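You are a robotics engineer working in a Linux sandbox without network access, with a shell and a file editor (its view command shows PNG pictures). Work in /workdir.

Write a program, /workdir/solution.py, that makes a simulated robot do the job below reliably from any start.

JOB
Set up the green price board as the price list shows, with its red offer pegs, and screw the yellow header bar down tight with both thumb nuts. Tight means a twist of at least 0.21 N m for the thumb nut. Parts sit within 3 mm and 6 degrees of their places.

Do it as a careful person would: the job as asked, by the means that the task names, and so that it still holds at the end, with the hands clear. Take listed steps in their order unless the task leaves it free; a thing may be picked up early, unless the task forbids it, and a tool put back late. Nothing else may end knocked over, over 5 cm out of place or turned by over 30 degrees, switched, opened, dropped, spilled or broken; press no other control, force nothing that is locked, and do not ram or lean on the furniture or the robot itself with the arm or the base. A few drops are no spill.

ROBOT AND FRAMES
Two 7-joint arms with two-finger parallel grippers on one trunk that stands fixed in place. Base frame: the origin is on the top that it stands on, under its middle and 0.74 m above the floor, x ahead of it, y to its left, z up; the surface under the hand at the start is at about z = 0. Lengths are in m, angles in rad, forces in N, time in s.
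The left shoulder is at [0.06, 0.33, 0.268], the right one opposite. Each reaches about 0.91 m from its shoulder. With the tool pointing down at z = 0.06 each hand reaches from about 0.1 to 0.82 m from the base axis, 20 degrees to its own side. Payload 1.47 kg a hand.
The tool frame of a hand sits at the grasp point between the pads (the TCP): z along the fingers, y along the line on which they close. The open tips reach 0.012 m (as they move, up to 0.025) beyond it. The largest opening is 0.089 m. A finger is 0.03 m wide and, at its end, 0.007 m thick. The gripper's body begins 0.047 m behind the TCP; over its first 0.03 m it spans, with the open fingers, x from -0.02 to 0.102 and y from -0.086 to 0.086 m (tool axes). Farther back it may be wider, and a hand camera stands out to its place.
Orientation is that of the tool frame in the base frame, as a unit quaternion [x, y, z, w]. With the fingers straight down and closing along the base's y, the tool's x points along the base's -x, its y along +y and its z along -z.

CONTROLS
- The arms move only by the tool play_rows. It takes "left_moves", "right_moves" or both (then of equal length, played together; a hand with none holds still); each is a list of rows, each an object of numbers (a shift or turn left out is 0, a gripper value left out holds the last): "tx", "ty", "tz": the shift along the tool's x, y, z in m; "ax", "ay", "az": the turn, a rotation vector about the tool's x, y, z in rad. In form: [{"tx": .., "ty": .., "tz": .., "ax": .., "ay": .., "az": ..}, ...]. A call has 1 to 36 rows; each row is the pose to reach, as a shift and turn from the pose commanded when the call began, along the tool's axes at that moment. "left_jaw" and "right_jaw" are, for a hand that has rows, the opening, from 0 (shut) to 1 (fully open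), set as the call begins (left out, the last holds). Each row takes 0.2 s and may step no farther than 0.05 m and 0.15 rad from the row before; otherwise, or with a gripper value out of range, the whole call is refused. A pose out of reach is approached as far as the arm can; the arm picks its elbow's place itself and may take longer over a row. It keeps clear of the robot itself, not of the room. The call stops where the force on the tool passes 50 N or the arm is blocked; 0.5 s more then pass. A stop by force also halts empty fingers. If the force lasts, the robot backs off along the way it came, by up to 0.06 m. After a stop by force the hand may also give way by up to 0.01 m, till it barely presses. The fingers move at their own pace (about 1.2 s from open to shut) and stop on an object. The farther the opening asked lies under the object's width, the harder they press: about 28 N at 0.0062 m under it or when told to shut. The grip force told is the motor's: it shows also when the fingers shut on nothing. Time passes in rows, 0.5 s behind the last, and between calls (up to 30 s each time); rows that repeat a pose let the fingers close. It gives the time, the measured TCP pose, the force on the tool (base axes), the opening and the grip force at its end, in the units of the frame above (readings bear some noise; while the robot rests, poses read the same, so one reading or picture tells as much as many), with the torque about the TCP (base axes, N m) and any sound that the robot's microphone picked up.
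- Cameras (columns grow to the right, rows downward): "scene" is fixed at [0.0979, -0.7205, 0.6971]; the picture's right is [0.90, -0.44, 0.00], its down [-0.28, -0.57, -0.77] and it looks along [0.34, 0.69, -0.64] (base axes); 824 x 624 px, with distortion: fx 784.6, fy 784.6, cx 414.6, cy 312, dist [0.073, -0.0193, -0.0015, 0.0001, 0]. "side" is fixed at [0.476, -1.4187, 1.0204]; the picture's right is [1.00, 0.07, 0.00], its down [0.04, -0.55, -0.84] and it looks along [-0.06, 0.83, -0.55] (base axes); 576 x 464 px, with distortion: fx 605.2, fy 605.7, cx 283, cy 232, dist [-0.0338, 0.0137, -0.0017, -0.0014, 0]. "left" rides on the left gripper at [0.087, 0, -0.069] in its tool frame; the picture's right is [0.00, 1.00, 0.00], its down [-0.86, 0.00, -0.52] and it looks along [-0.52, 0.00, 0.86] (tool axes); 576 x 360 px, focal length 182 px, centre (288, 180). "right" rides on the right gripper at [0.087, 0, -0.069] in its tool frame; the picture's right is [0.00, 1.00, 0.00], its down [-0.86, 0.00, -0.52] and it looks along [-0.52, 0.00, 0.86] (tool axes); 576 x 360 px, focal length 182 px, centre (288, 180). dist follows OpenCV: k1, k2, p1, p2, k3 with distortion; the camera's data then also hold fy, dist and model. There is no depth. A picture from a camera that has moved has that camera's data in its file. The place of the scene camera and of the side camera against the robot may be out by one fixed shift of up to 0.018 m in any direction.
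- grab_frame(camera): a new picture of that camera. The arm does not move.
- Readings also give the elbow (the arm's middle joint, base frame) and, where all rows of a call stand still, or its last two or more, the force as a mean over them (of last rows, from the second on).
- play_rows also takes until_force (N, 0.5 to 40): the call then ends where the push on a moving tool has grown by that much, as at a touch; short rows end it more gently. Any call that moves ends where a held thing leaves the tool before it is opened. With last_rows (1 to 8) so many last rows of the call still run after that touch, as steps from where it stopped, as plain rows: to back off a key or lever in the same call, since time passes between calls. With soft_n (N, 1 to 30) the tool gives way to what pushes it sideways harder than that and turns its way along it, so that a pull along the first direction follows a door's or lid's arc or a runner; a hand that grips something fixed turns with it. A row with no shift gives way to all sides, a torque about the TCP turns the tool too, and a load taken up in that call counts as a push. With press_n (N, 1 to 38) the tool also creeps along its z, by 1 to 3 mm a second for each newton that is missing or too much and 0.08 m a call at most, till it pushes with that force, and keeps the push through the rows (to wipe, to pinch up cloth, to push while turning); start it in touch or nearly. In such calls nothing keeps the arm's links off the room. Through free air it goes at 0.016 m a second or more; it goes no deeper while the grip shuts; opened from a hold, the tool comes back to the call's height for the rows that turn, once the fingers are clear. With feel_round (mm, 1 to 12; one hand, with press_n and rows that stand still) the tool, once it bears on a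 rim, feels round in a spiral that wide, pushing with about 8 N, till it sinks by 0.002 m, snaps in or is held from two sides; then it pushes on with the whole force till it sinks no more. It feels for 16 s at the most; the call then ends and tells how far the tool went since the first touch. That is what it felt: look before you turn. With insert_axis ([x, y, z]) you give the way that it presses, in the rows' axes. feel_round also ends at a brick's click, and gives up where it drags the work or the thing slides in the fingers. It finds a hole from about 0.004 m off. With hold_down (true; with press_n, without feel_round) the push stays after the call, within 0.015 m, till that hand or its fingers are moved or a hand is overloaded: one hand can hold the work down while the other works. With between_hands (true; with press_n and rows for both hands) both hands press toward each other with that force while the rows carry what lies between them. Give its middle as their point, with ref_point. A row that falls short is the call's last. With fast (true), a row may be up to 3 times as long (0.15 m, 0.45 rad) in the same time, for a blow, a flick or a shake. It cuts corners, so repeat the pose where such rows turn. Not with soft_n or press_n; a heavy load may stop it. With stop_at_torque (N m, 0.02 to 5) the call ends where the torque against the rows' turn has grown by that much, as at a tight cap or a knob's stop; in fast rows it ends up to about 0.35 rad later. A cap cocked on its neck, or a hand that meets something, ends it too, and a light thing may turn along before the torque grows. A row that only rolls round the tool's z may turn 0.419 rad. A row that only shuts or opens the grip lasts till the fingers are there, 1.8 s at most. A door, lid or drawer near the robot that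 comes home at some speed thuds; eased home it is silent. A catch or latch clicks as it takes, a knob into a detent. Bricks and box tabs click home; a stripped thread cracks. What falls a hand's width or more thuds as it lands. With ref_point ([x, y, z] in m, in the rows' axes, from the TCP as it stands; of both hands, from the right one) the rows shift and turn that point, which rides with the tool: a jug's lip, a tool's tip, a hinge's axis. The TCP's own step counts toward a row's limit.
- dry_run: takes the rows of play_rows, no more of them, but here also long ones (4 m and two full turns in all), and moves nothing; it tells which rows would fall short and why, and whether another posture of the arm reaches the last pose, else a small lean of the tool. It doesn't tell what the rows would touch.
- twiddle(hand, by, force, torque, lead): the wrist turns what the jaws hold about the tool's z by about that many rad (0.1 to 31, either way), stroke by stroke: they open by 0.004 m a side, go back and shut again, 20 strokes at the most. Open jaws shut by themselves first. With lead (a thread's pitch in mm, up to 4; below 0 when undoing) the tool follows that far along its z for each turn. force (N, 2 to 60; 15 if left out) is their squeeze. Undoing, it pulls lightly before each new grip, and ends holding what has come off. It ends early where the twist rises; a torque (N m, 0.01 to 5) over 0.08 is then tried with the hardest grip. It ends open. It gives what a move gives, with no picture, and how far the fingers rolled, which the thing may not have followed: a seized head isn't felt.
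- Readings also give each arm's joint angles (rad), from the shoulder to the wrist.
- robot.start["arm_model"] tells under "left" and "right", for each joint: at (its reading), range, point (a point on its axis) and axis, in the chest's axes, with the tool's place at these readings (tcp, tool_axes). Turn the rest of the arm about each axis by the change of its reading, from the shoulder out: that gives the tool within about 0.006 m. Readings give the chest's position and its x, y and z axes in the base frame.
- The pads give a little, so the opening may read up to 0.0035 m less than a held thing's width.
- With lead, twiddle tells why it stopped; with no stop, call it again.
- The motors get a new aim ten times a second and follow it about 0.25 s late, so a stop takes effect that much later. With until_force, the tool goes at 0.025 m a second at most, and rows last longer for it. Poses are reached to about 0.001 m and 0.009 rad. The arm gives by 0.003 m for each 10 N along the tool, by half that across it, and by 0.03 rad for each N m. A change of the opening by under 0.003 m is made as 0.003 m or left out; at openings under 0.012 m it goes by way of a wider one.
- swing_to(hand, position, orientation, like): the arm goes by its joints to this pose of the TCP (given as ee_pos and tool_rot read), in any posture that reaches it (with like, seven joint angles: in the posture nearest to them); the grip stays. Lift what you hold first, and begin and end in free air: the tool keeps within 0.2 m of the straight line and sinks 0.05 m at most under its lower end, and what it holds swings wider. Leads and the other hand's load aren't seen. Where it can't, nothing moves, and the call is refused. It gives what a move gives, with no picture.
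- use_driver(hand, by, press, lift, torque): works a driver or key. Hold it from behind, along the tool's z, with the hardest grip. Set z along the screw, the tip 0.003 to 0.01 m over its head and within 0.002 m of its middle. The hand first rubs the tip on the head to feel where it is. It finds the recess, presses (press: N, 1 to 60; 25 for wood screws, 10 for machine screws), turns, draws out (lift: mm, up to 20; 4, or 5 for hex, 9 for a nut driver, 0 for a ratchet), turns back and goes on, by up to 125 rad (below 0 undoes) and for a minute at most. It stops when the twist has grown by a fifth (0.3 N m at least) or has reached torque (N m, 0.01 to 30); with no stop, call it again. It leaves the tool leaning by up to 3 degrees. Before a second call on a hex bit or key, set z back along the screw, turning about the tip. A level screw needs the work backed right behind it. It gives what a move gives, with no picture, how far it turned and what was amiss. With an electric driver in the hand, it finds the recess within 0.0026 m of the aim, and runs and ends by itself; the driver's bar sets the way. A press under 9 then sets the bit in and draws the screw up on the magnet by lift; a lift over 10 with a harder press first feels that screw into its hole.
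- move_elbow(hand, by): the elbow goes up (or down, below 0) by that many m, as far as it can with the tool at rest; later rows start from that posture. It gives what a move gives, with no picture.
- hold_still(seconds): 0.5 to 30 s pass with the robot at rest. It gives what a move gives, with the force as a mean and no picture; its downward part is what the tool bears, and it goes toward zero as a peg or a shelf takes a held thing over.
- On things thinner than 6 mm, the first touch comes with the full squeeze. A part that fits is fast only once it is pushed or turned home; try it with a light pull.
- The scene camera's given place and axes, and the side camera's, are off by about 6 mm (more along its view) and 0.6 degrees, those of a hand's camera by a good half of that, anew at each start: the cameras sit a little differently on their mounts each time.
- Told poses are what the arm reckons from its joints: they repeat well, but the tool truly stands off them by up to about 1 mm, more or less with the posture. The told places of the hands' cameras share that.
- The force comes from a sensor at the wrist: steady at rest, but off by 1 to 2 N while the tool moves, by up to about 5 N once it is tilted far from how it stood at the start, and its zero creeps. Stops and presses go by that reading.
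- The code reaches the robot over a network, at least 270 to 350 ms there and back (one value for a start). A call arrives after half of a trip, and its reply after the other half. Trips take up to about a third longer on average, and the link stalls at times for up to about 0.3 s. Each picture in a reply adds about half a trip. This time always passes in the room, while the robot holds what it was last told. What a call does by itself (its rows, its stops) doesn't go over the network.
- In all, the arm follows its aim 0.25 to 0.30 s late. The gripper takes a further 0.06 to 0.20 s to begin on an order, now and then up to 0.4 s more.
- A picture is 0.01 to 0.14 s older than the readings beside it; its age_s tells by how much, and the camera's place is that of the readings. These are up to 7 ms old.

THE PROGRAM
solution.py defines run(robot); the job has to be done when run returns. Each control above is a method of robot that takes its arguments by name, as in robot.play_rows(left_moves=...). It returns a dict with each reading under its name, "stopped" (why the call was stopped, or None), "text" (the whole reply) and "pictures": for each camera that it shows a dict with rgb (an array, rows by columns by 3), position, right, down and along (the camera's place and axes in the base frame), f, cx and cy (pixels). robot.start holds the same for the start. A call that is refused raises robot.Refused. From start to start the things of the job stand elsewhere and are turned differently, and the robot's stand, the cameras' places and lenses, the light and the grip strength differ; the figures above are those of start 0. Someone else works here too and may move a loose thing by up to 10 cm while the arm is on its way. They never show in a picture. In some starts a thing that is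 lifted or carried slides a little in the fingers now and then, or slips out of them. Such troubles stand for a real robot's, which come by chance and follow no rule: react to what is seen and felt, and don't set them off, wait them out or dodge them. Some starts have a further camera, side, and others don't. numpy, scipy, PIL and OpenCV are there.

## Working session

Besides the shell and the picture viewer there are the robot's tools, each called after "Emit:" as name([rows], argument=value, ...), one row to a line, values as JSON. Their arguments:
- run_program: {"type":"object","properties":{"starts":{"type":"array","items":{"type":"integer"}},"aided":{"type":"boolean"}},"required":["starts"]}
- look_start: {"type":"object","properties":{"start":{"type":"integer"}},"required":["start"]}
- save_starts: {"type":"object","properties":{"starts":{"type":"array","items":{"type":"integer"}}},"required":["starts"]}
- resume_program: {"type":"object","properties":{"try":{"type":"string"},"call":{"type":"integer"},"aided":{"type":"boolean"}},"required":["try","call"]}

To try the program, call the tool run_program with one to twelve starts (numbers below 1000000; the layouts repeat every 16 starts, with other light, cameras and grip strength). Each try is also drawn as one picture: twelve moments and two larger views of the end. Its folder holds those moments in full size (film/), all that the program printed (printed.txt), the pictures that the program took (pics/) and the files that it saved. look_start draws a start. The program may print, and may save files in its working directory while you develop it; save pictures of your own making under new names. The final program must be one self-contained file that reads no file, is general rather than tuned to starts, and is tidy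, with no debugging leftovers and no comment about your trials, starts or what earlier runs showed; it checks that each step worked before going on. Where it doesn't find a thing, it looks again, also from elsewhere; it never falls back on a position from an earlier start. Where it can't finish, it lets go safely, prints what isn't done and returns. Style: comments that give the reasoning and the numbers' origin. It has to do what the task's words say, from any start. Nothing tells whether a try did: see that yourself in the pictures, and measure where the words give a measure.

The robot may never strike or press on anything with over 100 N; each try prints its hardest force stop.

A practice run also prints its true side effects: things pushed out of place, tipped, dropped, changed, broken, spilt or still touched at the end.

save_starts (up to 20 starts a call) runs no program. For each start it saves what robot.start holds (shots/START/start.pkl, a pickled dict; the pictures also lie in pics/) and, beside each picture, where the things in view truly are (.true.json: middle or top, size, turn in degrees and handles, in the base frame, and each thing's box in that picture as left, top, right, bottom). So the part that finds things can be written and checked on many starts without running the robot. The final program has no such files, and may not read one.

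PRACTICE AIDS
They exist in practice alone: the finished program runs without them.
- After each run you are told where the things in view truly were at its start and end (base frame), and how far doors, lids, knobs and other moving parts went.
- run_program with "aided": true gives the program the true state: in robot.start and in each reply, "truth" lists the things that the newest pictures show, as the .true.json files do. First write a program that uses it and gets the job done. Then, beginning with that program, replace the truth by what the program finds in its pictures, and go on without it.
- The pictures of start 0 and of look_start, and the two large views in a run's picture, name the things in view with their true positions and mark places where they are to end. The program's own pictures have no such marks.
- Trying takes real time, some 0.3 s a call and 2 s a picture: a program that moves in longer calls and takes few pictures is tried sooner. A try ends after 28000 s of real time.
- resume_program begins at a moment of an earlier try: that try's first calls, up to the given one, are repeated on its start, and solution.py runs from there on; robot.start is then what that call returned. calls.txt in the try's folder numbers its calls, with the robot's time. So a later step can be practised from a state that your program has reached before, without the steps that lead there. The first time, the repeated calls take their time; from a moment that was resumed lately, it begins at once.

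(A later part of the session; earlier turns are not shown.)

```bash
cd /workdir; cat src/10_geometry.py src/20_things.py src/50_arm.py
```

```text
import itertools
from collections import namedtuple

import cv2
import numpy as np
from scipy import ndimage
from scipy.linalg import block_diag
from scipy.spatial.transform import Rotation

MM = 0.001
inv = np.linalg.inv


class Trouble(Exception):
    """A step did not work out."""


class BoardTrouble(Trouble):
    """The board, or what is on it, is not as it was last seen."""


class Blocked(Trouble):
    """An arm has met something on its way, or would."""


class Slipped(Trouble):
    """A part has left the fingers, at the pose that it bears."""

    def __init__(self, thing):
        super().__init__(f"the {thing.label} slipped out of the fingers")
        self.thing = thing


# --------------------------------------------------------------------------------------
# Poses are 4 x 4 matrices. A thing's own frame has its origin in the middle of its foot,
# x along the way its print reads, y toward the top of the print, and z up.
# --------------------------------------------------------------------------------------

def frame(position=(0, 0, 0), turn=(0, 0, 0)):
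    pose = np.eye(4)
    pose[:3, :3] = Rotation.from_rotvec(turn).as_matrix()
    pose[:3, 3] = position
    return pose


def from_axes(position, axes):
    return frame(position, Rotation.from_matrix(np.transpose(axes)).as_rotvec())


def flat(x, y, z=0.0, yaw=0.0):
    return frame((x, y, z), (0, 0, yaw))


def tool_pose(x, y, z, yaw, tilt=0.0):
    """Fingers down, the camera looking along yaw; tilt below 0 lifts its gaze."""
    return flat(x, y, z, yaw) @ np.diag([-1.0, 1, -1, 1]) @ frame(turn=(0, tilt, 0))


def lifted(pose, height):
    return frame((0, 0, height)) @ pose


def place(pose, points):
    return np.asarray(points) @ pose[:3, :3].T + pose[:3, 3]


def turn_of(pose):
    return Rotation.from_matrix(pose[..., :3, :3]).as_rotvec()


def yaw_of(pose):
    return np.arctan2(-pose[0, 1], pose[1, 1])


def wrap(angle):
    return (angle + np.pi) % (2 * np.pi) - np.pi


def length(vectors):
    return np.linalg.norm(vectors, axis=-1)


def unit(vectors):
    return vectors / np.maximum(length(vectors), 1e-12)[..., None]


def gap(a, b):
    """Distance and angle between two poses."""
    step = inv(a) @ b
    return length(step[:3, 3]), length(turn_of(step))


def line(a, b, step=0.02):
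    """Poses on the straight way from a to b, without a."""
    move = inv(a) @ b
    distance, angle = gap(a, b)
    count = int(max(distance / step, angle / 0.14)) + 1
    return np.array([a @ frame(move[:3, 3] * t, turn_of(move) * t)
                     for t in np.arange(1, count + 1) / count])


def grid(*axes):
    return np.stack(np.meshgrid(*axes, indexing="ij"), -1)


def box_corners(xs, ys, zs):
    return grid(xs, ys, zs).reshape(-1, 3)


# --------------------------------------------------------------------------------------
# The things of the job. Sizes come from fitting these shapes to close pictures of them.
# --------------------------------------------------------------------------------------

UP = np.array([0.0, 0.0, 1.0])


def oblong(x, y, z, width, depth):
    return np.array([(x + a * width / 2, y + b * depth / 2, z)
                     for a, b in ((-1, -1), (1, -1), (1, 1), (-1, 1))])


def circle(x, y, z, radius, count=24):
    angles = np.arange(count) * 2 * np.pi / count
    return np.stack([x + radius * np.cos(angles), y + radius * np.sin(angles), np.full(count, z)], 1)


def rim(corners, normal=UP):
    """Edges (start, end, normal on either side, smooth) of a figure on a level face."""
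    return [(a, b, normal, normal, False) for a, b in zip(corners, np.roll(corners, -1, 0))]


def prism(foot, top, smooth=False):
    """Edges of a prism; the upright ones of a smooth prism show only where it turns away."""
    lid = unit(np.cross(top[1] - top[0], top[2] - top[1]))
    sides = unit(np.cross(np.roll(foot, -1, 0) - foot, UP))
    edges = []
    for i in range(len(foot)):
        edges += [(top[i - 1], top[i], lid, sides[i - 1], False),
                  (foot[i - 1], foot[i], -UP, sides[i - 1], False),
                  (foot[i], top[i], sides[i - 1], sides[i], smooth)]
    return edges


class Shape:
    """A size in mm, and points spread along the edges that a picture can show."""

    def __init__(self, size, edges, spacing=2.0):
        self.size, self.edges = np.array(size) * MM, edges
        rows = []
        for a, b, one, other, smooth in edges:
            count = max(1, int(length(b - a) / spacing))
            rows += [np.r_[(a + t * (b - a)) * MM, unit(b - a), one, other, smooth]
                     for t in (np.arange(count) + 1) / (count + 1)]
        self.points, self.along, self.one, self.other, smooth = np.split(np.array(rows), [3, 6, 9, 12], 1)
        self.smooth = smooth[:, 0] > 0
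        self.middle = UP * self.size[2] / 2

    def showing(self, eye, silhouette=False):
        one, other = (((eye - self.points) * normal).sum(1) > 0 for normal in (self.one, self.other))
        return np.where(self.smooth | silhouette, one != other, one | other)


class Knob(Shape):
    """A round head on a thinner stem, which the head hides from above."""

    def __init__(self, width, top_width, height, stem_width, stem_height, marks=()):
        self.radius, self.neck = width / 2 * MM, stem_height * MM
        head = prism(circle(0, 0, stem_height, width / 2), circle(0, 0, height, top_width / 2), True)
        stem = prism(*(circle(0, 0, z, stem_width / 2, 12) for z in (0, stem_height)), True)
        super().__init__((width, width, height), head + stem[1::3] + stem[2::3] + list(marks))

    def showing(self, eye, silhouette=False):
        rays, below = eye - self.points, self.neck - self.points[:, 2]
        crossing = self.points + rays * (below / np.maximum(rays[:, 2], 1e-6))[:, None]
        return super().showing(eye, silhouette) & ((below < 1e-6) | (length(crossing[:, :2]) > self.radius))


def wedge(width):
    foot = oblong(0, 0, 0, width, 30)
    return Shape((width, 30, 32), prism(foot, foot + np.outer([20, 20, 32, 32], UP)))


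ROWS, NAME_X, DIGIT_X, PEG_X = (22, -30, -82), -62, (-12, 19, 50), 83
STUDS = ((-80, 87), (80, 87))
BOARD_TOP, POCKET_FLOOR, STUD_TOP = 18 * MM, 11 * MM, 45 * MM
POCKETS = [oblong(x, y, 18, width, depth) for y in ROWS for x, width, depth in
           [(NAME_X, 57.3, 31.2), (PEG_X, 13, 13)] + [(x, 27.3, 31.2) for x in DIGIT_X]]
BOARD = Shape((200, 218, 18), prism(oblong(0, 0, 0, 200, 218), oblong(0, 0, 18, 200, 218))
              + sum(map(rim, POCKETS), []), spacing=4)
STUD = Shape((8, 8, 27), prism(circle(0, 0, 10, 4), circle(0, 0, 26, 4), True))
NUMBER, NAME = wedge(26), wedge(56)
PEG = Knob(18.7, 18, 24, 11.2, 8)
NUT = Knob(27.4, 27.4, 16, 15.4, 4.6, rim(circle(0, 0, 16, 4.2, 12)) + rim(circle(0, 0, 0, 4.2, 12), -UP))
BAR = Shape((196, 30, 12), prism(oblong(0, 0, 0, 196, 30), oblong(0, 0, 12, 196, 30))
            + sum((rim(circle(x, 0, 12, 4.6, 16)) + rim(circle(x, 0, 0, 4.6, 16), -UP) for x, _ in STUDS), []), spacing=3)

# The upper faces alone: all that shows of a part among others on the board.
LIDS = {shape: Shape(shape.size / MM, [edge for edge in shape.edges if edge[2][2] > 0.9])
        for shape in (NUMBER, NAME, PEG, NUT, BAR)}

SLOPE = frame((0, 0, 26 * MM), (np.arctan2(12, 30), 0, 0))  # a block's printed face


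def rests(shape):
    """The ways in which a part can lie on the table, upright first."""
    quarter = np.pi / 2
    if isinstance(shape, Knob):
        turns = [(0, 0, 0), (0, 2 * quarter, 0), (0, quarter, 0)]
    elif shape is BAR:
        turns = [(k * quarter, 0, 0) for k in (0, 2, 1, 3)]
    else:
        turns = [(0, 0, 0), (2 * quarter - turn_of(SLOPE)[0], 0, 0), *circle(0, 0, 0, quarter, 4)]
    for turn in turns:
        points = place(frame(turn=turn), shape.points)
        yield frame(-np.r_[(points.min(0) + points.max(0))[:2] / 2, points[:, 2].min()], turn)


# The price list leans back by 30 degrees. On its sheet, x runs to the right from the middle
# and y up from the foot; the picture of the board has three rows of tiles and a header.
LEAN = frame(turn=(np.radians(60), 0, 0))
LIST_ROWS, LIST_NAME_X, LIST_DIGIT_X, LIST_PEG_X = (161, 101.8, 42.6), -142, (-85.2, -50, -14.8), 22.5
LIST_PANEL, LIST_HEADER = oblong(-71.5, 135.5, 0, 227, 247), oblong(-71.5, 232.5, 0, 220, 35)
LIST_TILES = [oblong(x, y, 0, width, 41.5) for y in LIST_ROWS for x, width in
              [(LIST_NAME_X, 64)] + [(x, 31.3) for x in LIST_DIGIT_X]]
SHEET = Shape((420, 302, 4), sum(map(rim, LIST_TILES + [LIST_PANEL]), []), spacing=6)

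# The list stands on a plate 0.2 m deep at the table's far edge, and behind that is the wall.
WALL_BEHIND_LIST = 0.21

# A box that takes up room: the pose of its middle, and half its size.
Box = namedtuple("Box", "pose half")


class Thing:
    """A part; score tells how well it matched a picture, and seen_from how far off that was taken."""

    def __init__(self, label, shape, pose, score=0.0, seen_from=0.0):
        self.label, self.shape, self.pose, self.score, self.seen_from = label, shape, pose, score, seen_from

    def box(self):
        return Box(self.pose @ frame(self.shape.middle), self.shape.size / 2)

    def middle(self):
        return self.box().pose[:3, 3]

    def carried(self, pose):
        """The same part, in the frame in which its own frame has that pose."""
        return Thing(self.label, self.shape, pose @ self.pose)

    def stands(self):
        """Upright on the table, as all parts are at the start."""
        return self.pose[2, 2] > 0.99 and abs(self.pose[2, 3]) < 3 * MM

    def overlaps(self, other):
        return min(distance_to(self.box(), other.middle()), distance_to(other.box(), self.middle())) < 6 * MM


def sheet_box(sheet):
    return Box(sheet @ frame((0, SHEET.size[1] / 2, -SHEET.size[2] / 2)), SHEET.size / 2)


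def distance_to(box, points):
    """Distance of points from a box; below 0 inside it."""
    beyond = np.abs(place(inv(box.pose), points)) - box.half
    return length(np.maximum(beyond, 0)) + np.minimum(beyond.max(-1), 0)


def hull_of(box, margin=0.0):
    return place(box.pose, box_corners(*np.outer(box.half + margin, (-1, 1))))


# --------------------------------------------------------------------------------------
# The hand, in the tool's frame, as measured in pictures taken by the other hand
# --------------------------------------------------------------------------------------

FULL_OPENING = 0.089


def tip_reach(opening):
    """The fingers swing on 55 mm links: their tips reach 25 mm beyond the TCP, and 12 mm when open."""
    return np.sqrt(0.055 ** 2 - (opening / 2 - 0.009) ** 2) - 0.0299


def finger_boxes(opening):
    """Tip, shank and knuckle of both fingers, each as its ranges in x, y and z."""
    tip, pad = tip_reach(opening), opening / 2
    parts = [(0.015, 0.0, 0.007, 0.0, 0.009), (0.015, 0.0, 0.013, 0.009, 0.045),
             (0.013, 0.0, 0.033, 0.045, 0.066), (0.008, 0.0, 0.052, 0.066, 0.095)]
    return [((-x, x), (side * (pad + inner), side * (pad + outer)), (tip - low, tip - high))
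            for side in (-1, 1) for x, inner, outer, low, high in parts]


def hand_points(opening):
    """Points on the fingers, the body, the camera and the box opposite to it."""
    points = []
    for index, (xs, ys, zs) in enumerate(finger_boxes(opening)):
        across, up = ((11, 2), (11, 4), (3, 2), (2, 3))[index % 4]
        points.append(box_corners(np.linspace(*xs, across), ys, np.linspace(*zs, up)))
    points += [box_corners((-0.02, 0.02), (-0.04, 0, 0.04), [-0.047]),
               box_corners((-0.034, 0.034), (-0.052, 0, 0.052), (-0.062, -0.11)),
               box_corners((0.074, 0.09), (-0.014, 0.014), [-0.06]),
               box_corners([0.106], (-0.014, 0.014), (-0.075, -0.1)),
               box_corners([-0.06], (-0.017, 0.017), (-0.08, -0.13))]
    return np.vstack(points)


# --------------------------------------------------------------------------------------
# The arms
# --------------------------------------------------------------------------------------

class Arm:
    """One arm: its kinematics, the room that it takes up, and its moves."""

    def __init__(self, robot, side):
        self.robot, self.side, self.reading = robot, side, robot.start
        model = robot.start["arm_model"][side]
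        chest = from_axes(robot.start["chest position"], robot.start["chest axes"])
        self.zero, self.limits = np.array(model["at"]), np.array(model["range"])
        self.points = place(chest, model["point"])
        self.axes = unit(np.array(model["axis"]) @ chest[:3, :3].T)
        self.tool = chest @ from_axes(model["tcp"], model["tool_axes"])
        self.base = self.points[0, :2]
        self.sign = np.sign(self.base[1])
        self.aim = self.measured()
        self.resting = self.joints()  # its posture while the other arm works
        self.held = None              # the part between its fingers, in the tool's frame
        self.least_opening = 0.0      # below this, the fingers have lost that part
        self.trail = []               # the ways that it has come since it last rested
        camera = robot.start["pictures"][side]
        self.mount = inv(self.aim) @ from_axes(camera["position"], [camera[way] for way in ("right", "down", "along")])

    def read(self, name):
        return self.reading[f"{self.side}_{name}"]

    def measured(self):
        return frame(self.read("ee_pos"), Rotation.from_quat(self.read("tool_rot")).as_rotvec())

    def joints(self):
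        return np.array(self.read("joint angles"))

    def forward(self, angles):
        """Tool poses, joint points and joint axes for rows of joint angles."""
        moved = np.tile(np.eye(4), (len(angles), 1, 1))
        points, axes = [], []
        for point, axis, angle in zip(self.points, self.axes, (angles - self.zero).T):
            points.append(moved[:, :3, :3] @ point + moved[:, :3, 3])
            axes.append(moved[:, :3, :3] @ axis)
            joint = np.tile(np.eye(4), (len(angles), 1, 1))
            joint[:, :3, :3] = Rotation.from_rotvec(angle[:, None] * axis).as_matrix()
            joint[:, :3, 3] = point - joint[:, :3, :3] @ point
            moved = moved @ joint
        return moved @ self.tool, np.stack(points, 1), np.stack(axes, 1)

    def roll_sense(self):
        """1 if a roll about the tool's z winds the last joint up, else -1."""
        return np.sign(self.axes[6] @ self.tool[:3, 2])

    def bearing(self, poses):
        offset = poses[..., :2, 3] - self.base
        return np.arctan2(offset[..., 1], offset[..., 0])

    def inverse(self, poses, overbend=0.0):
        """Joint angles with the elbow right above the arm's line, and their room to the limits."""
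        angles = np.tile([0.0, 0.1, 0.0, 2.1, 0.0, 1.0, 0.0], (len(poses), 1))
        angles[:, 0] = self.axes[0, 2] * wrap(self.bearing(poses)
                                              - self.bearing(self.forward(angles[:1])[0]))
        tools, _, axes = self.forward(angles)
        roll = np.arctan2(-poses[:, 0, 1], poses[:, 1, 1]) - np.arctan2(-tools[:, 0, 1], tools[:, 1, 1])
        angles[:, 6] = np.sign(axes[:, 6, 2]) * roll
        free = [0, 1, 3, 4, 5, 6]
        for _ in range(25):
            tools, points, axes = self.forward(angles)
            turn = turn_of(poses[:, :3, :3] @ tools[:, :3, :3].transpose(0, 2, 1))
            error = np.hstack([poses[:, :3, 3] - tools[:, :3, 3], 0.3 * turn])
            if length(error).max() < 0.5 * MM:
                break
            rates = np.concatenate([np.cross(axes, tools[:, None, :3, 3] - points), 0.3 * axes], 2)[:, free]
            step = np.linalg.solve(rates @ rates.transpose(0, 2, 1) + 1e-4 * np.eye(6),
                                   rates @ error[..., None])[..., 0]
            angles[:, free] += step / np.maximum(1, np.abs(step).max(1, keepdims=True) / 0.4)
        angles[:, 6] = wrap(angles[:, 6])
        spare = np.minimum(angles - self.limits[:, 0], self.limits[:, 1] - angles)
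        spare[:, 3] += overbend
        # Near the end of its last joint the arm swings its elbow aside, so that one keeps more.
        spare[:, 6] -= 0.15
        # With the hand in line with the forearm, the wrist may flip over into a cramped posture.
        spare[:, 5] = np.minimum(spare[:, 5], angles[:, 5] - 0.2)
        return angles, np.where(length(error) < MM, spare.min(1), -1.0)

    def balls(self, angles):
        """Balls (centres, radii) round the upper arm, forearm, wrist and gripper body.

        The motor housings stand out to one side of the shoulder and the elbow; both sides
        are covered, since the two arms are not built as mirror images.
        """
        tools, points, axes = self.forward(angles)
        shoulder, elbow, wrist, flange = points[:, 0], points[:, 3], points[:, 4], points[:, 6]
        down = tools[:, :3, 2]
        centres = [shoulder + side * 0.07 * axes[:, 1] for side in (-1, 1)]
        centres += [shoulder + t * (elbow - shoulder) for t in (0.35, 0.65)]
        centres += [elbow + side * 0.06 * axes[:, 3] for side in (-1, 1)]
        centres += [elbow + t * (wrist - elbow) for t in (0.25, 0.5, 0.75)]
        centres += [wrist + side * 0.04 * axes[:, 5] for side in (-1, 1)]
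        centres += [flange + reach * down for reach in (-0.097, -0.05, 0.0, 0.04)]
        radii = [0.055] * 2 + [0.07] * 2 + [0.055] * 2 + [0.075, 0.06, 0.05] + [0.048] * 2 + [0.05] * 4
        return np.stack(centres, 1), np.array(radii)

    def sweep(self, start, roll, goal):
        """Poses from start to goal, round the arm's own column, turning the way the wrist can.

        roll is the last joint's angle at the start.
        """
        ends = []
        for pose in (start, goal):
            yaw = yaw_of(pose)
            ends.append([length(pose[:2, 3] - self.base), self.bearing(pose), pose[2, 3], yaw,
                         *turn_of(inv(tool_pose(0, 0, 0, yaw)) @ pose)])
        first, change = np.array(ends[0]), np.diff(ends, axis=0)[0]
        angles, _ = self.inverse(goal[None])
        rough = change[1] + np.sign(self.forward(angles)[2][0, 6, 2]) * (angles[0, 6] - roll)
        change[3] = rough + wrap(change[3] - rough)
        way = length([change[0], change[1] * max(ends[0][0], ends[1][0]), change[2]])
        count = int(max(way / 0.035, (abs(change[3]) + length(change[4:])) / 0.14)) + 1
        poses = []
        for t in np.arange(1, count + 1) / count:
            radius, bearing, z, yaw, *lean = first + t * change
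            x, y = self.base + radius * np.array([np.cos(bearing), np.sin(bearing)])
            poses.append(tool_pose(x, y, z, yaw) @ frame(turn=lean))
        return np.array(poses)

    def rows(self, poses):
        steps = inv(self.aim) @ poses
        turns = turn_of(steps)
        # Past half a turn a rotation vector flips, and the robot would go the other way round.
        for before, turn in zip(turns, turns[1:]):
            if length(turn - before) > np.pi:
                turn -= 2 * np.pi * unit(turn)
        return [dict(zip(("tx", "ty", "tz", "ax", "ay", "az"), map(float, row)))
                for row in np.hstack([steps[:, :3, 3], turns])]

    def play(self, rows, goal, opening=None, **options):
        """Play rows that end at goal, and keep track of the pose that is then commanded."""
        if opening is not None:
            options[f"{self.side}_jaw"] = min(1.0, opening / FULL_OPENING)
        try:
            self.reading = self.robot.play_rows(**{f"{self.side}_moves": rows}, **options)
        except self.robot.Refused as refusal:
            raise Trouble(f"a move was refused: {refusal}")
        # The tool goes in steps of about 1 mm and 0.009 rad, so a smaller miss is half chance;
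        # a larger one means that the commanded pose itself is no longer the goal.
        miss = inv(goal) @ self.measured()
        shift, turn = miss[:3, 3], turn_of(miss)
        self.aim = goal @ frame(np.where(np.abs(shift) > MM, shift, shift / 2),
                                np.where(np.abs(turn) > 0.009, turn, turn / 2))
        if self.reading["stopped"] and "force on the tool changed" not in self.reading["stopped"]: log("  stopped", self.reading["stopped"][:150])  #DBG
        if self.held and (self.read("opening") < self.least_opening or "left the tool" in str(self.reading["stopped"])):
            fallen, self.held = self.held.carried(self.measured()), None
            raise Slipped(fallen)
        return length(shift) < 4 * MM and length(turn) < 0.04

    def follow(self, poses, **options):
        """Go through the poses and settle; False where the tool was stopped or fell short."""
        poses = np.concatenate([poses, poses[-1:]])
        for part in np.array_split(poses, -(-len(poses) // 20)):
            if not self.play(self.rows(part), part[-1], **options) or self.reading["stopped"]:
                return False
        return True

    def move(self, goal, step=0.02, **options):
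        return self.follow(line(self.aim, goal, step), **options)

    def stay(self, rows=1, **options):
        return self.play([{"tx": 0.0}] * rows, self.aim, **options)

    def roll(self, angle, step=0.4, **options):
        """Turn about the tool's own z; rows that do nothing else may be 0.419 rad long."""
        count = int(abs(angle) / step) + 1
        for part in np.array_split(np.full(count, angle / count), -(-count // 36)):
            rows = [{"az": float(turn)} for turn in part.cumsum()]
            self.play(rows, self.aim @ flat(0, 0, 0, part.sum()), **options)
            if self.reading["stopped"]:
                return False
        return True

    def set_opening(self, opening):
        self.stay(opening=opening)
        return self.read("opening")

    def take_up(self, thing):
        """Note that the shut fingers hold a part, whose pose is given in the tool's frame."""
        self.held, self.least_opening = thing, self.read("opening") - 6 * MM

    def look(self):
        picture = self.robot.grab_frame(camera=self.side)["pictures"][self.side]
        return View(picture, self.measured(), self.read("opening"), self.mount)

    def can_follow(self, poses):
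        """Ask the robot itself, which knows its own body, whether it reaches all the poses."""
        picked = poses[np.linspace(0, len(poses) - 1, min(len(poses), 20)).round().astype(int)]
        try:
            reply = self.robot.dry_run(**{f"{self.side}_moves": self.rows(picked)})
        except self.robot.Refused:
            return False
        if "fall short" in reply["text"]: log("  dry run", reply["text"][:300])  #DBG
        return "fall short" not in reply["text"]

    def raise_elbow(self):
        """The collision model has the elbow right above the arm's line, its highest place."""
        nominal = self.forward(self.inverse(self.aim[None])[0])[1][0, 3]
        astray = length(nominal - self.forward(self.joints()[None])[1][0, 3]) > 0.04
        if astray:
            self.reading = self.robot.move_elbow(hand=self.side, by=0.3)
        return astray
```

```bash
cd /workdir; cat src/60_room.py
```

```text
# --------------------------------------------------------------------------------------
# What stands where, and which moves keep clear of it
# --------------------------------------------------------------------------------------

# The trunk's post, its plate and its mast, each as the two ends of an axis and a radius.
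TRUNK = [((0, 0, 0), (0, 0, 0.06), 0.045), ((-0.09, 0, 0.105), (0.05, 0, 0.105), 0.03),
         ((0, 0, 0.11), (-0.13, 0, 0.7), 0.03)]


def distance_to_rod(a, b, radius, points):
    a, b = np.array(a), np.array(b)
    along = np.clip((points - a) @ (b - a) / ((b - a) @ (b - a)), 0, 1)
    return length(points - a - along[..., None] * (b - a)) - radius


class Room:
    """The price list, the board, the parts, and a map of how high anything else may stand."""

    CELL = 0.012

    def __init__(self, arms):
        self.arms, self.sheet, self.board = arms, None, None
        # The robot's own check keeps a hand 83 mm off the axis of an arm's foot.
        self.rods = TRUNK + [((*arm.base, 0), (*arm.base, top), radius)
                             for arm in arms for top, radius in ((0.27, 0.052), (0.06, 0.084))]
        self.loose = []    # parts that lie about, in the base frame
        self.mounted = []  # parts that are in place, in the board's frame
        self.lost = []     # parts that are no longer where they were, at their last known poses
        self.bumps = []    # boxes round places where something unseen was felt
        self.tight = False  # the work lies so near to an arm's column that the usual margins must go
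        self.voxels = grid(np.arange(-0.1, 0.95, self.CELL), np.arange(-0.85, 0.85, self.CELL),
                           np.arange(0.045, 0.3, 0.025))
        self.free = np.zeros(self.voxels.shape[:3], bool)
        self.heights = np.zeros(self.voxels.shape[:2])
        self.bare = np.zeros(self.voxels.shape[:2], bool)

    def other(self, arm):
        return self.arms[arm is self.arms[0]]

    def parts(self):
        """All known parts and the studs, in the base frame."""
        studs = [Thing("stud", STUD, flat(x * MM, y * MM, BOARD_TOP)) for x, y in STUDS]
        return self.loose + [each.carried(self.board) for each in studs + self.mounted]

    def board_box(self):
        return Thing("board", BOARD, self.board).box()

    def blockers(self):
        """What may hide the table and the parts that stand on it."""
        return [sheet_box(self.sheet)] + [each.box() for each in self.parts() if not each.stands()]

    def mask_for(self, view, thing):
        """The pixels in which nothing that is nearer to the camera hides a thing."""
        distance = length(thing.middle() - view.eye) - 0.01
        nearer = [each.box() for each in self.parts() if length(each.middle() - view.eye) < distance]
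        return view.open_pixels([sheet_box(self.sheet)] + nearer)

    def lookup(self, chart, points):
        cells = np.round((points[..., :2] - self.voxels[0, 0, 0, :2]) / self.CELL).astype(int)
        cells = np.clip(cells, 0, np.array(chart.shape) - 1)
        return chart[cells[..., 0], cells[..., 1]]

    def height_at(self, points):
        return self.lookup(self.heights, points)

    def table_tint(self, view):
        """The table's colour, as it is round the board and where it was seen bare."""
        rings = place(self.board, np.vstack([circle(0, 0, 0, radius, 60) for radius in (0.16, 0.2, 0.25)]))
        points = np.vstack([rings, self.voxels[self.bare, 0][::7] * (1, 1, 0)])
        points = points[view.sample(view.open_pixels([sheet_box(self.sheet), self.board_box()]), points, 0) > 0]
        return np.median(view.sample(view.tint, points), 0) if len(points) > 30 else np.full(2, 99.0)

    def carve(self, view):
        """Air is free wherever a picture shows bare table, or the board, behind it."""
        mask = view.open_pixels([sheet_box(self.sheet)])
        # The table's tint varies by about 0.1 under shadows and glare; white and grey lie 0.2 off.
        tints = cv2.GaussianBlur(view.tint, (0, 0), 0.9) - self.table_tint(view)
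        bare = np.uint8((np.abs(tints) < (0.12, 0.16)).all(2))
        floor = self.voxels[:, :, 0] * (1, 1, 0)
        self.bare |= (view.sample(bare * mask, floor, 0) > 0) & (length(floor - view.eye) < 0.45)
        view.paint(bare, hull_of(self.board_box()))
        bare = cv2.erode(bare * mask, np.ones((4, 4), np.uint8))
        self.free |= (view.sample(bare, self.voxels, 0) > 0) & (self.voxels[..., 2] < view.eye[2] - 0.02)
        # Things stand on the table, so each column is taken up to its lowest free level.
        lowest = self.free.argmax(2)
        heights = np.where(self.free.any(2), self.voxels[0, 0, lowest, 2] * (lowest > 0), 0.29)
        self.heights = ndimage.maximum_filter(heights, 3)

    def confirm(self, views, thing):
        """Fit a loose part where it is thought to be; False only if the pictures show it gone."""
        masks = [self.mask_for(view, thing) for view in views]
        freedom = freedom_of(thing.shape) if abs(thing.pose[2, 2]) > 0.99 else ON_TABLE
        found = fit(views, masks, thing.shape, thing.pose, freedom, (3, 2, 1.2))
        distance = min(length(thing.middle() - view.eye) for view in views)
        if found.count > 30 and found.support > 0.65 and distance < thing.seen_from:
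            thing.pose, thing.seen_from = found.pose, distance
        if found.count > 30 and found.support < 0.65: log("  confirm", thing.label, "%.2f" % found.support, found.count, xyz(thing.pose))  #DBG
        # On bare table, grain and shadows match up to half of the edges. A fallen part's pose is less sure.
        return found.count < 30 or found.support > (0.6 if thing.stands() else 0.45)

    def note(self, view):
        """Bring the loose parts up to date with a picture."""
        self.carve(view)
        mask = view.open_pixels(self.blockers())
        seen = [thing for thing in self.loose if length(thing.middle() - view.eye) < 0.45
                and view.sample(mask, thing.middle(), 0) and thing.stands()]
        found = find_parts(view, seen, self.blockers(), self.board_box())
        for old in list(self.loose):
            distance = length(old.middle() - view.eye)
            same = [new for new in found if new.overlaps(old)] or [
                new for new in found if new.label == old.label and gap(old.pose, new.pose)[0] < 0.03
                and not any(new.overlaps(other) for other in self.loose)]
            if same and (not old.stands() or old.seen_from < 0.8 * distance and gap(old.pose, same[0].pose)[0] < 8 * MM):
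                found = [new for new in found if new not in same]
            elif same and same[0].label == old.label:
                old.pose, old.seen_from = same[0].pose, distance
                found.remove(same[0])
            elif same:
                self.loose.remove(old)
            elif distance < 0.22 and not self.confirm([view], old):
                self.lose([old])
        self.loose += found

    def lose(self, things):
        self.loose = [thing for thing in self.loose if thing not in things]
        self.lost += things

    def room_at(self, points):
        """How far the table is bare round points on it."""
        rooms = [self.lookup(ndimage.distance_transform_edt(self.bare) * self.CELL, points),
                 distance_to(sheet_box(self.sheet), points) - 0.05]
        return np.min(rooms + [distance_to(box, points) for box in self.boxes() + self.bumps], 0)

    def free_spots(self):
        """Places on the table with 4.5 cm of nothing round them, those between the arms first."""
        spots = self.voxels[self.bare, 0] * (1, 1, 0)
        spots = spots[self.room_at(spots) > 0.045]
        while len(spots):
            best = spots[length(spots - (0.33, 0, 0)).argmin()]
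            yield best
            spots = spots[length(spots - best) > 0.1]

    def boxes(self, ignore=None):
        return [self.board_box()] + [thing.box() for thing in self.parts() if thing is not ignore]

    def clearance(self, points, boxes=(), radii=0.0):
        """How far points, or balls, keep off the robot's stand, the table, the list, the wall and some boxes."""
        rooms = [distance_to_rod(*rod, points) for rod in self.rods] + [points[..., 2] - MM]
        if self.sheet is not None:
            rooms += [distance_to(sheet_box(self.sheet), points) - 2 * MM,
                      self.sheet[0, 3] + WALL_BEHIND_LIST - points[..., 0]]
        low = points[points[..., 2] < 0.1]
        return min([(np.min(rooms, 0) - radii).min()] + [distance_to(box, low).min(initial=1) - MM for box in boxes])

    def judge(self, arm, poses, opening, held=None, ignore=None):
        """Room to spare (below 0: not to be done) and the share of the hand that may meet clutter."""
        # Both margins are the robot's own affair, and it is asked before each move. By swinging its
        # elbow aside it comes as near to its column as if the elbow bent 0.16 rad farther.
        overbend, apart = (0.16, -0.005) if self.tight else (0.0, 0.03)
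        angles, spare = arm.inverse(poses, overbend)
        if spare.min() < 0.02:
            return -1.0, 1.0
        points = hand_points(opening)
        if held is not None:
            points = np.vstack([points, place(held.pose, held.shape.points[::4])])
        hand = points @ poses[:, :3, :3].transpose(0, 2, 1) + poses[:, None, :3, 3]
        balls, radii = arm.balls(angles)
        other = self.other(arm)
        far, far_radii = other.balls(other.resting[None])
        between = (length(balls[:, :, None] - far) - radii[:, None] - far_radii).min() - apart
        # The first six balls are the shoulder, the upper arm and the elbow.
        spots = np.concatenate([hand, balls[:, 6:]], 1)
        sizes = np.r_[np.zeros(len(points)), radii[6:]]
        room = self.clearance(spots, () if self.board is None else self.boxes(ignore), sizes)
        crowded = self.height_at(spots) > spots[..., 2] - sizes
        return min(room, between), crowded.mean(1).max()

    def routes(self, arm, goal):
        """Ways to a goal, the shorter first: straight, or by way of higher and freer poses."""
        def stops(pose):
            x, y = arm.base + 0.3 * unit(pose[:2, 3] - arm.base)
            return [[]] + [[lifted(pose, z - pose[2, 3])] for z in (0.17, 0.25, 0.34) if z > pose[2, 3] + 0.02] \
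                + [[tool_pose(x, y, z, yaw_of(pose))] for z in (0.2, 0.34)]

        ways = [[arm.aim] + first + last + [goal] for first in stops(arm.aim) for last in stops(goal)]
        for way in sorted(ways, key=lambda poses: sum(gap(a, b)[0] + 0.01 for a, b in zip(poses, poses[1:]))):
            rolls = np.r_[arm.joints()[6], arm.inverse(np.array(way[1:]))[0][:, 6]]
            yield np.vstack([arm.sweep(a, roll, b) for a, roll, b in zip(way, rolls, way[1:])])

    def clear_routes(self, arm, goal, opening):
        """The ways to a goal that touch nothing known: the roomy and uncrowded ones first."""
        room_there, allowed = self.judge(arm, goal[None], opening, arm.held)
        if room_there < 0:
            return
        # The way out of a tight place can be no better than that place.
        room_here, crowding = self.judge(arm, arm.aim[None], opening, arm.held)
        least, allowed = (min(0, room_here), max(allowed, crowding)) if room_here > -1 else (0, allowed)
        others = []
        for poses in self.routes(arm, goal):
            room, crowding = self.judge(arm, poses[min(1, len(poses) - 1):], opening, arm.held)
            if room >= max(least, min(5 * MM, room_here, room_there) - 0.5 * MM) and crowding <= allowed:
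                yield poses
            elif room >= least:
                others.append((crowding - room, poses))
        yield from (poses for _, poses in sorted(others, key=lambda each: each[0]))
```

```bash
cd /workdir; cat src/70_hands.py
```

```text
# --------------------------------------------------------------------------------------
# Grips
# --------------------------------------------------------------------------------------

# pose is the tool's in the part's frame; flaw counts against it when grips are compared.
Grip = namedtuple("Grip", "pose width flaw")

HOVER = 0.065  # lifts a held part's foot 2 cm above the studs and all that is on the board
SPARE = 0.008  # the fingers come down this much wider than a part, and let go by as much
LEEWAY = 0.001  # a plan keeps this much room at least, which a closer look may use up
MOST_DROP = 0.005  # leaning fingers may reach lower than the part, which is then let go this high at most

# The twists (N m) to try for, one after the other. The first has a wide margin over the 0.21 that
# are asked for, but a weak grip slips over the nut's corners from about 0.25 on.
TWISTS = (0.30, 0.27, 0.24, 0.22)


def behind_tips(width):
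    """From the fingertips back to the TCP."""
    return frame((0, 0, -tip_reach(width)))


def placing_grips(shape):
    """Upright grips that fit between the rows, the fingertips 3 mm above the board at the end."""
    tips, width = {PEG: 9.5, NUT: 5.0, BAR: 3.2}.get(shape, 10.2) * MM, shape.size[1]
    yaws = (0, np.pi) if shape in LETTERING else np.arange(12) * np.pi / 6
    return [Grip(tool_pose(0, 0, tips, yaw) @ behind_tips(width), width, 0) for yaw in yaws]


def rolled(shape, rest, pose):
    """A way to rest, in which a round part is turned about its axis till a tool pose is on top."""
    return rest if shape in LETTERING else rest @ flat(0, 0, 0, -np.arctan2(pose[1, 2], pose[0, 2]))


def shifting_grips(thing, rest, room):
    """Grips, leaning ones too, that suit both the way a part lies and the way it is to rest."""
    shape, boxes = thing.shape, [box for box in room.boxes(thing) if distance_to(box, thing.middle()) < 0.16]
    # Heights on the part's axis, for fingers from above and from below, and how far (mm) past
    # them the fingertips may go. A round head is squeezed out unless 4 mm of its axis are gripped.
    if shape is BAR:
        cores, depths, steps = [6 * MM] * 2, (4, 2, 0), 2
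    elif shape in LETTERING:
        cores, depths, steps = [13 * MM] * 2, (4, 1, -2, -5, -8), 4
    else:
        cores, depths, steps = (shape.size[2] - 4 * MM, shape.neck + 4 * MM), (6, 4, 2, 1, 0), 12
    # The bar can be gripped across only, but anywhere along it; and to get a finger in between
    # it and the price list, the hand has to lean sideways.
    alongs, leans = ((0, -0.035, 0.035, -0.065, 0.065, -0.09, 0.09), (0, -0.12, 0.12)) if shape is BAR else ([0], [0])
    for along, yaw, tilt, lean in itertools.product(alongs, np.arange(steps) * 2 * np.pi / steps,
                                                    np.arange(24) * np.pi / 12, leans):
        centred = tool_pose(along, 0, cores[int(np.cos(tilt) < 0)], yaw, tilt)
        width = np.abs(centred[:2, 1]) @ shape.size[:2] if shape in LETTERING else shape.size[0]
        resting = rolled(shape, rest, centred)
        slants = np.array([thing.pose[2, :3], resting[2, :3]]) @ centred[:3, :3]
        if (np.abs(slants[:, 1]) < (0.75, 0.05)).all() and slants[:, 2].max() < -0.4:
            hand = np.vstack([hand_points(width), hand_points(width + SPARE)])
            grips = []
            for x, depth in itertools.product(range(-10, 11, 2), depths):
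                pose = frame(centred[:3, 3], (lean, 0, 0)) @ frame(turn=turn_of(centred))
                pose = pose @ frame((x * MM, 0, depth * MM)) @ behind_tips(width)
                drop = max(0, 1.5 * MM - place(resting @ pose, hand)[:, 2].min())
                flaw = 0.1 * abs(x) + 0.2 * (depths[0] - depth) + drop / MM + 30 * abs(along) + 15 * abs(lean)
                if drop < MOST_DROP and place(thing.pose @ pose, hand)[:, 2].min() > 2 * MM:
                    grips.append(Grip(pose, width, flaw))
            yield from itertools.islice((grip for grip in sorted(grips, key=lambda each: each.flaw)
                                         if room.clearance(place(thing.pose @ grip.pose, hand), boxes) > 0.5 * MM), 1)


def passing_grips(bar):
    """Grips on a bar that is not face up, from the side that is on top; they leave its middle free."""
    for quarter, along, yaw in itertools.product((1, 2, 3), (-0.055, 0.055, -0.08, 0.08), (0, np.pi)):
        side, width = frame(BAR.middle, (quarter * np.pi / 2, 0, 0)), BAR.size[1 + quarter % 2]
        if (bar.pose @ side)[2, 2] > 0.7:
            yield Grip(side @ tool_pose(along, 0, -2.5 * MM, yaw) @ behind_tips(width), width, 30 * abs(along))


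def off_table(pose, width):
    """A pose at which to let go, raised a little if the fingers would else touch the table."""
    return lifted(pose, np.clip(1.5 * MM - place(pose, hand_points(width))[:, 2].min(), 0, MOST_DROP))


def clear_of(pose):
    """The pose from which the tool comes to a grasp: back along the fingers, and HOVER higher."""
    back = pose @ frame((0, 0, -0.04))
    return lifted(back, pose[2, 3] + HOVER - back[2, 3])


# --------------------------------------------------------------------------------------
# Looking, picking up, putting in and screwing down
# --------------------------------------------------------------------------------------

class Hands:
    """The two arms at work in the room, one at a time."""

    def __init__(self, robot):
        self.arms = [Arm(robot, "left"), Arm(robot, "right")]
        self.room = Room(self.arms)
        self.active = None

    def use(self, arm):
        if self.active not in (arm, None):
            self.park(self.active)
        self.active = arm

    def park(self, arm):
        """High up beside its own shoulder, where it is out of the other arm's way."""
        while not any(self.go(arm, tool_pose(x, arm.sign * 0.5, 0.35, -arm.sign * np.pi / 4)) for x in (0.23, 0.28)):
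            if not arm.trail:
                raise Trouble(f"the {arm.side} arm found no way out")
            way = arm.trail.pop()[::-1]
            arm.follow(np.vstack([line(arm.aim, way[0]), way]))
        arm.resting, arm.trail = arm.joints(), []
        if arm is self.active:
            self.active = None

    def go(self, arm, goal, opening=None):
        """Travel through free air. False if there is no way."""
        if opening is not None and opening < arm.read("opening") - 0.01:
            arm.set_opening(opening)
        span = max(opening or 0, arm.read("opening"))
        poses = next(filter(arm.can_follow, itertools.islice(self.room.clear_routes(arm, goal, span), 5)), None)
        if poses is None:
            log("  no route", arm.side, xyz(arm.aim), xyz(goal))  #DBG
            return False
        # Where the pictures have not shown the air to be free, the hand feels its way.
        crowded = [self.room.judge(arm, pose[None], span, arm.held)[1] > 0 for pose in poses]
        if any(crowded): log("  crowded", sum(crowded), len(crowded))  #DBG
        for wary, stretch in itertools.groupby(zip(crowded, poses), key=lambda each: each[0]):
            way = np.array([arm.aim] + [pose for _, pose in stretch])
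            if not arm.follow(way[1:], opening=opening, **{"until_force": 10} if wary else {}):
                arm.follow(way[:length(way[:, :3, 3] - arm.aim[:3, 3]).argmin() + 1][::-1])
                raise Blocked(f"the {arm.side} arm did not get through")
            arm.trail.append(way)
        if arm.raise_elbow():
            arm.move(goal)
        return True

    def look(self, arm):
        view = arm.look()
        keep(self, arm, view)  #DBG
        return view

    def look_from(self, arm, poses):
        """A picture from the first of the poses that is in the clear; or None."""
        for pose in poses:
            room, crowding = self.room.judge(arm, pose[None], FULL_OPENING)
            if room > 0.008 and crowding == 0:
                self.use(arm)
                if self.go(arm, pose, FULL_OPENING):
                    return self.look(arm)

    def arms_for(self, point):
        """Both arms, the one first that has a point nearer to the middle of its reach."""
        return sorted(self.arms, key=lambda arm: abs(length(arm.base - point[:2]) - 0.4) - 0.1 * (arm is self.active))

    def look_round(self, point, arms=None):
        """Pictures of a point from up to six sides, about 30 degrees off the vertical."""
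        views = {}
        for arm in arms or self.arms_for(point):
            for k in (k for k in range(6) if not views.get(k)):
                bearing = k * np.pi / 3
                x, y, _ = point + 0.09 * np.array([np.cos(bearing), np.sin(bearing), 0])
                views[k] = self.look_from(arm, [tool_pose(x, y, z, bearing + turn) for z in ((0.13, 0.17)[k % 2], 0.22)
                                                for turn in (np.pi / 2, -np.pi / 2, np.pi)])
            if sum(map(bool, views.values())) >= 4:
                break
        return list(filter(None, views.values()))

    def refit_board(self, views, held=None):
        """The board slides under a few newtons, so it is measured anew before each use."""
        room = self.room
        blockers = room.blockers() + [thing.box() for thing in room.loose + [held] if thing]
        masks = [view.open_pixels(blockers) for view in views]
        for reaches in ((3, 2, 1.2), (20, 12, 8, 5, 3, 2, 1.2)):
            found = fit(views, masks, BOARD, room.board, ON_TABLE, reaches)
            if found.count < 25 and len(views) == 1:
                return  # too little of it shows to know better
            # With its posture, the arm's reckoning of the camera is out by a mm or two and 0.006 rad.
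            # The board is level, so where it seems not to be, the camera is put right.
            seemings = [fit([view], [mask], BOARD, found.pose, (MM,) * 3 + (0.005,) * 3, (2, 1.2))
                        for view, mask in zip(views, masks)]
            log("  board", xyz(inv(room.board) @ found.pose), "%.2f" % found.support, found.count, ["%.2f" % each.support for each in seemings])  #DBG
            if sum(each.count * (each.support - 0.65) for each in seemings) > 0:
                room.board = found.pose
                for view, seeming in zip(views, seemings):
                    view.seat(inv(view.tool) @ room.board @ inv(seeming.pose) @ view.camera)
                return
        raise BoardTrouble("the board is not where it was")

    def close_on(self, arm, grasp, width):
        """Come down to a grasp and shut the fingers; if they find no such width, back off again."""
        found = arm.move(grasp, until_force=8) and arm.set_opening(0)
        log("  grip", found, xyz(inv(grasp) @ arm.measured()))  #DBG
        # The pads give by up to 3.5 mm.
        if -3.5 * MM < found - width < 2 * MM:
            return True
        arm.set_opening(max(width, found) + SPARE)
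        arm.move(clear_of(grasp))
        return False

    def pick(self, arm, thing, grip):
        """Take a part that has just been seen from above, and lift it."""
        grasp = thing.pose @ grip.pose
        way = line(clear_of(grasp), grasp)
        if self.room.judge(arm, way, grip.width + SPARE, ignore=thing)[0] < -LEEWAY or not arm.can_follow(way):
            raise Blocked(f"the fingers do not fit round the {thing.label}")
        arm.move(way[0])
        self.room.loose.remove(thing)
        if not self.close_on(arm, grasp, grip.width):
            self.room.lost.append(thing)
            raise Trouble(f"the fingers did not close on the {thing.label}")
        # The pads centre the part between them and square it up, but leave the rest as it was.
        held = inv(grip.pose)
        held[[0, 2], 3] = (inv(arm.measured()) @ thing.pose)[[0, 2], 3]
        arm.take_up(Thing(thing.label, thing.shape, held))
        arm.move(clear_of(grasp))

    def measure_hold(self, arm, view):
        """Find the part between the pads, where it may have slid or swung."""
        held, tips = arm.held.carried(view.tool), view.tool @ inv(behind_tips(view.opening))
        # The camera looks between the fingers, so they hide nothing of what they hold.
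        masks = [view.open_pixels()]
        view.paint(masks[0], hull_of(held.box(), 10 * MM))

        def best_fit(shifts, slides, swings, freedom):
            starts = [tips @ frame((x, 0, z), (0, swing, 0)) @ inv(tips) @ held.pose
                      for x, z, swing in box_corners(shifts, slides, swings)]
            best = max((fit([view], masks, held.shape, pose, freedom, (4, 3, 2, 1.2), axes=view.tool[:3, :3])
                        for pose in starts), key=lambda each: each.support)
            if len(shifts) > 1:
                # Judged by its size alone, a part shows 1 % farther from the camera than it is.
                best.pose[:3, 3] += 0.01 * (view.eye - best.pose[:3, 3])
            return best

        # One picture tells depth and tilt poorly, so a slide or a swing is believed only if it is
        # plain, or if the part would else have had to move sideways. A knob's outline fits many
        # poses; but it is held on its axis, so all it can do is slide straight down.
        found = fit([view], masks, held.shape, held.pose, freedom_of(held.shape), (3, 2, 1.2))
        doubt = 0.08 if gap(found.pose, held.pose)[0] < 1.5 * MM else -0.1
        if isinstance(held.shape, Knob):
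            slid = swung = best_fit([0], (0, 0.003, 0.006), [0], (1e-6, 0.001, 0.01) + FIXED[3:])
        else:
            slid, swung = (best_fit((-0.005, 0, 0.005), (0, 0.005, 0.01), swings, (0.01, 0.001, 0.01, 0.003, give, 0.01))
                           for swings, give in (([0], 0.01), ((-0.3, -0.15, 0.15, 0.3), 0.2)))
        log("  in hand", *[x for f in (found, slid, swung) for x in ((inv(view.tool) @ f.pose - arm.held.pose)[:3, 3] * 1000, "%.1f" % ((turn_of(f.pose @ inv(held.pose)) @ view.tool[:3, :3])[1] * 57.3), "%.2f |" % f.support)])  #DBG
        slide = held.pose[2, 3] - slid.pose[2, 3]
        if swung.support > max(found.support, slid.support) + 0.15 and swung.pose[:3, 2] @ held.pose[:3, 2] < np.cos(0.05):
            log("  SWUNG")  #DBG
            found = swung
        elif slid.support > found.support + doubt and (1.2 * MM < slide < 7.5 * MM or found.support < 0.5):
            log("  SLID")  #DBG
            found = slid
        if found.support < 0.5:
            raise Trouble(f"the {held.label} is not in the hand as it should be")
        arm.held.pose = inv(view.tool) @ found.pose

    def hover(self, arm, spot):
        """Bring the held part above a spot on the board; returns the tool's pose that puts it there."""
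        def goal():
            return self.room.board @ spot @ inv(arm.held.pose)

        if not self.go(arm, lifted(goal(), HOVER + 0.005 - spot[2, 3])):
            raise Trouble(f"there is no way to the place of the {arm.held.label}")
        view = self.look(arm)
        self.refit_board([view], arm.held.carried(view.tool))
        self.measure_hold(arm, view)
        if self.room.judge(arm, lifted(goal(), MM)[None], view.opening)[0] < -LEEWAY:
            raise Trouble(f"the fingers do not fit at the place of the {arm.held.label}")
        # Seen aslant, the pockets' rims show 0.6 mm nearer to the camera than the parts feel them.
        return goal() @ frame((-0.6 * MM, 0, 0))

    def lower(self, arm, goal, margin):
        """Go down until something is touched, slowly from a margin above the goal on."""
        above = lifted(goal, margin)
        arm.follow(np.vstack([line(arm.aim, above), line(above, lifted(goal, -2 * MM), 3 * MM)]), until_force=4)

    def insert(self, arm, slot, spot):
        """Put the held part into its slot, and feel that it is all the way down."""
        rim = slot.entry - spot[2, 3]
        for _ in range(3):
            goal = self.hover(arm, spot)
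            self.lower(arm, goal, rim + 6 * MM)
            arm.stay(5, press_n=6)
            log("  press", xyz(inv(goal) @ arm.measured()), np.array(arm.read("force")) @ goal[:3, :3])  #DBG
            for feel in (2, 3, None):
                height = arm.measured()[2, 3] - goal[2, 3]
                if height < slot.slack:
                    return
                if height > rim + 5 * MM:
                    raise BoardTrouble(f"something is in the way of the {slot.label}")
                if feel:
                    arm.stay(2, press_n=8, feel_round=feel)
                    log("  feel", xyz(inv(goal) @ arm.measured()), np.array(arm.read("force")) @ goal[:3, :3])  #DBG
            arm.move(lifted(arm.aim, rim + 0.02 - height))
        raise BoardTrouble(f"the {slot.label} does not go into its place")

    def let_go(self, arm):
        arm.held = None
        arm.set_opening(arm.read("opening") + SPARE)
        arm.move(clear_of(arm.aim))

    def set_down(self, arm, pose, anyhow=False):
        """Stand or lay the held part on the table. False if there is no way there."""
        goal = off_table(pose @ inv(arm.held.pose), arm.read("opening"))
        if not self.go(arm, clear_of(goal)):
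            return False
        self.lower(arm, goal, 0.012)
        log("  set down", xyz(inv(goal) @ arm.measured()))  #DBG
        # An early touch means that something stands there, or that the part is not held as thought.
        thing = Thing(arm.held.label, arm.held.shape, squared(arm.held.shape, pose), seen_from=1.0)
        early = arm.measured()[2, 3] - goal[2, 3] > 6 * MM
        if early and not anyhow:
            self.room.bumps.append(Box(thing.box().pose, thing.box().half + 0.02))
            arm.move(clear_of(goal))
            return False
        (self.room.lost if early else self.room.loose).append(thing)
        self.let_go(arm)
        return True

    def pass_on(self, giver, taker, pose, grip):
        """Hold a part out at a pose in the air, for the other hand to take. False if there is no way there."""
        if not self.go(giver, pose @ inv(giver.held.pose)):
            return False
        giver.resting = giver.joints()
        grasp, back = giver.measured() @ giver.held.pose @ grip.pose, frame((0, 0, -0.08))
        taken = (self.go(taker, grasp @ back, grip.width + 3 * SPARE) and taker.can_follow(line(taker.aim, grasp))
                 and taker.move(grasp, until_force=6) and abs(taker.set_opening(0) - grip.width) < 3.5 * MM)
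        log("  passed", taken, taker.read("opening"), taker.read("force"), taker.read("ft_torque"))  #DBG
        if taken:
            taker.take_up(Thing(giver.held.label, giver.held.shape, inv(grip.pose)))
            giver.held, taker.resting = None, taker.joints()
        empty, self.active = (giver, taker) if taken else (taker, giver)
        empty.set_opening(empty.read("opening") + 2 * SPARE)
        empty.move(empty.aim @ back)
        self.park(empty)
        if not taken:
            raise Trouble(f"the {taker.side} hand could not take over")
        return True

    def stroke_range(self, arm):
        """How far the tool can roll from where it is, back (below 0) and forth."""
        ends = []
        for way in (-0.15, 0.15):
            poses = np.array([arm.aim @ flat(0, 0, 0, way * k) for k in range(1, 22)])
            count = next((k for k, pose in enumerate(poses)
                          if self.room.judge(arm, pose[None], NUT.size[0] + SPARE)[0] < 0
                          or abs(arm.joints()[6] + arm.roll_sense() * way * (k + 1)) > 2.8), len(poses))
            while count and not arm.can_follow(poses[:count]):
                count = max(0, count - 3)
            ends.append(way * count)
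        return ends

    def screw_down(self, arm):
        """Turn the nut between the open fingers down its stud, stroke by stroke, and tighten it."""
        home = arm.aim
        back, forth = self.stroke_range(arm)
        log("  strokes", back, forth)  #DBG
        if forth - back < 1.2:
            raise Trouble("there is no room to turn the nut")

        def regrip():
            """Wind back and grip anew; returns the sensor's reading of no twist."""
            arm.set_opening(NUT.size[0] + SPARE)
            arm.roll(-((yaw_of(home) - yaw_of(arm.aim) - back + 0.3) % (2 * np.pi) - 0.3))
            arm.move(tool_pose(*home[:3, 3], yaw_of(arm.aim)))
            zero = arm.read("ft_torque")[2]
            if abs(arm.set_opening(0) - NUT.size[0]) > 4 * MM:
                raise Trouble("the nut is not between the fingers")
            return zero

        def twist_up_to(wanted):
            """Turn by small steps over two of the nut's twelve corners; returns the greatest twist."""
            zero, most = regrip(), 0
            twists = []  #DBG
            for _ in range(30):
                arm.roll(0.04)
                most = max(most, arm.read("ft_torque")[2] - zero)
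                twists.append(round(arm.read("ft_torque")[2] - zero, 2))  #DBG
                if most >= wanted:
                    break
            log("  tight" if most >= wanted else "  not tight", wanted, twists, xyz(arm.measured()))  #DBG
            return most

        # The nut has 7.5 mm to go, six turns of the usual 1.25 mm thread. The hand follows it with
        # a light push, and turns slowly because a stop takes effect 0.25 s late.
        wanted = list(TWISTS)
        for _ in range(int(9 * 2 * np.pi / (forth - back)) + 2 + len(TWISTS)):
            regrip()
            free = arm.roll(forth - back, 0.12, press_n=2, stop_at_torque=0.12)
            log("  stroke", xyz(arm.measured()), arm.read("ft_torque"), arm.read("opening"), arm.read("finger_force"))  #DBG
            twist = 0 if free else twist_up_to(wanted[0])
            if twist >= wanted[0]:
                return
            if twist > 0.18:
                wanted = wanted[1:] or wanted
        raise Trouble("the nut does not come tight")
```

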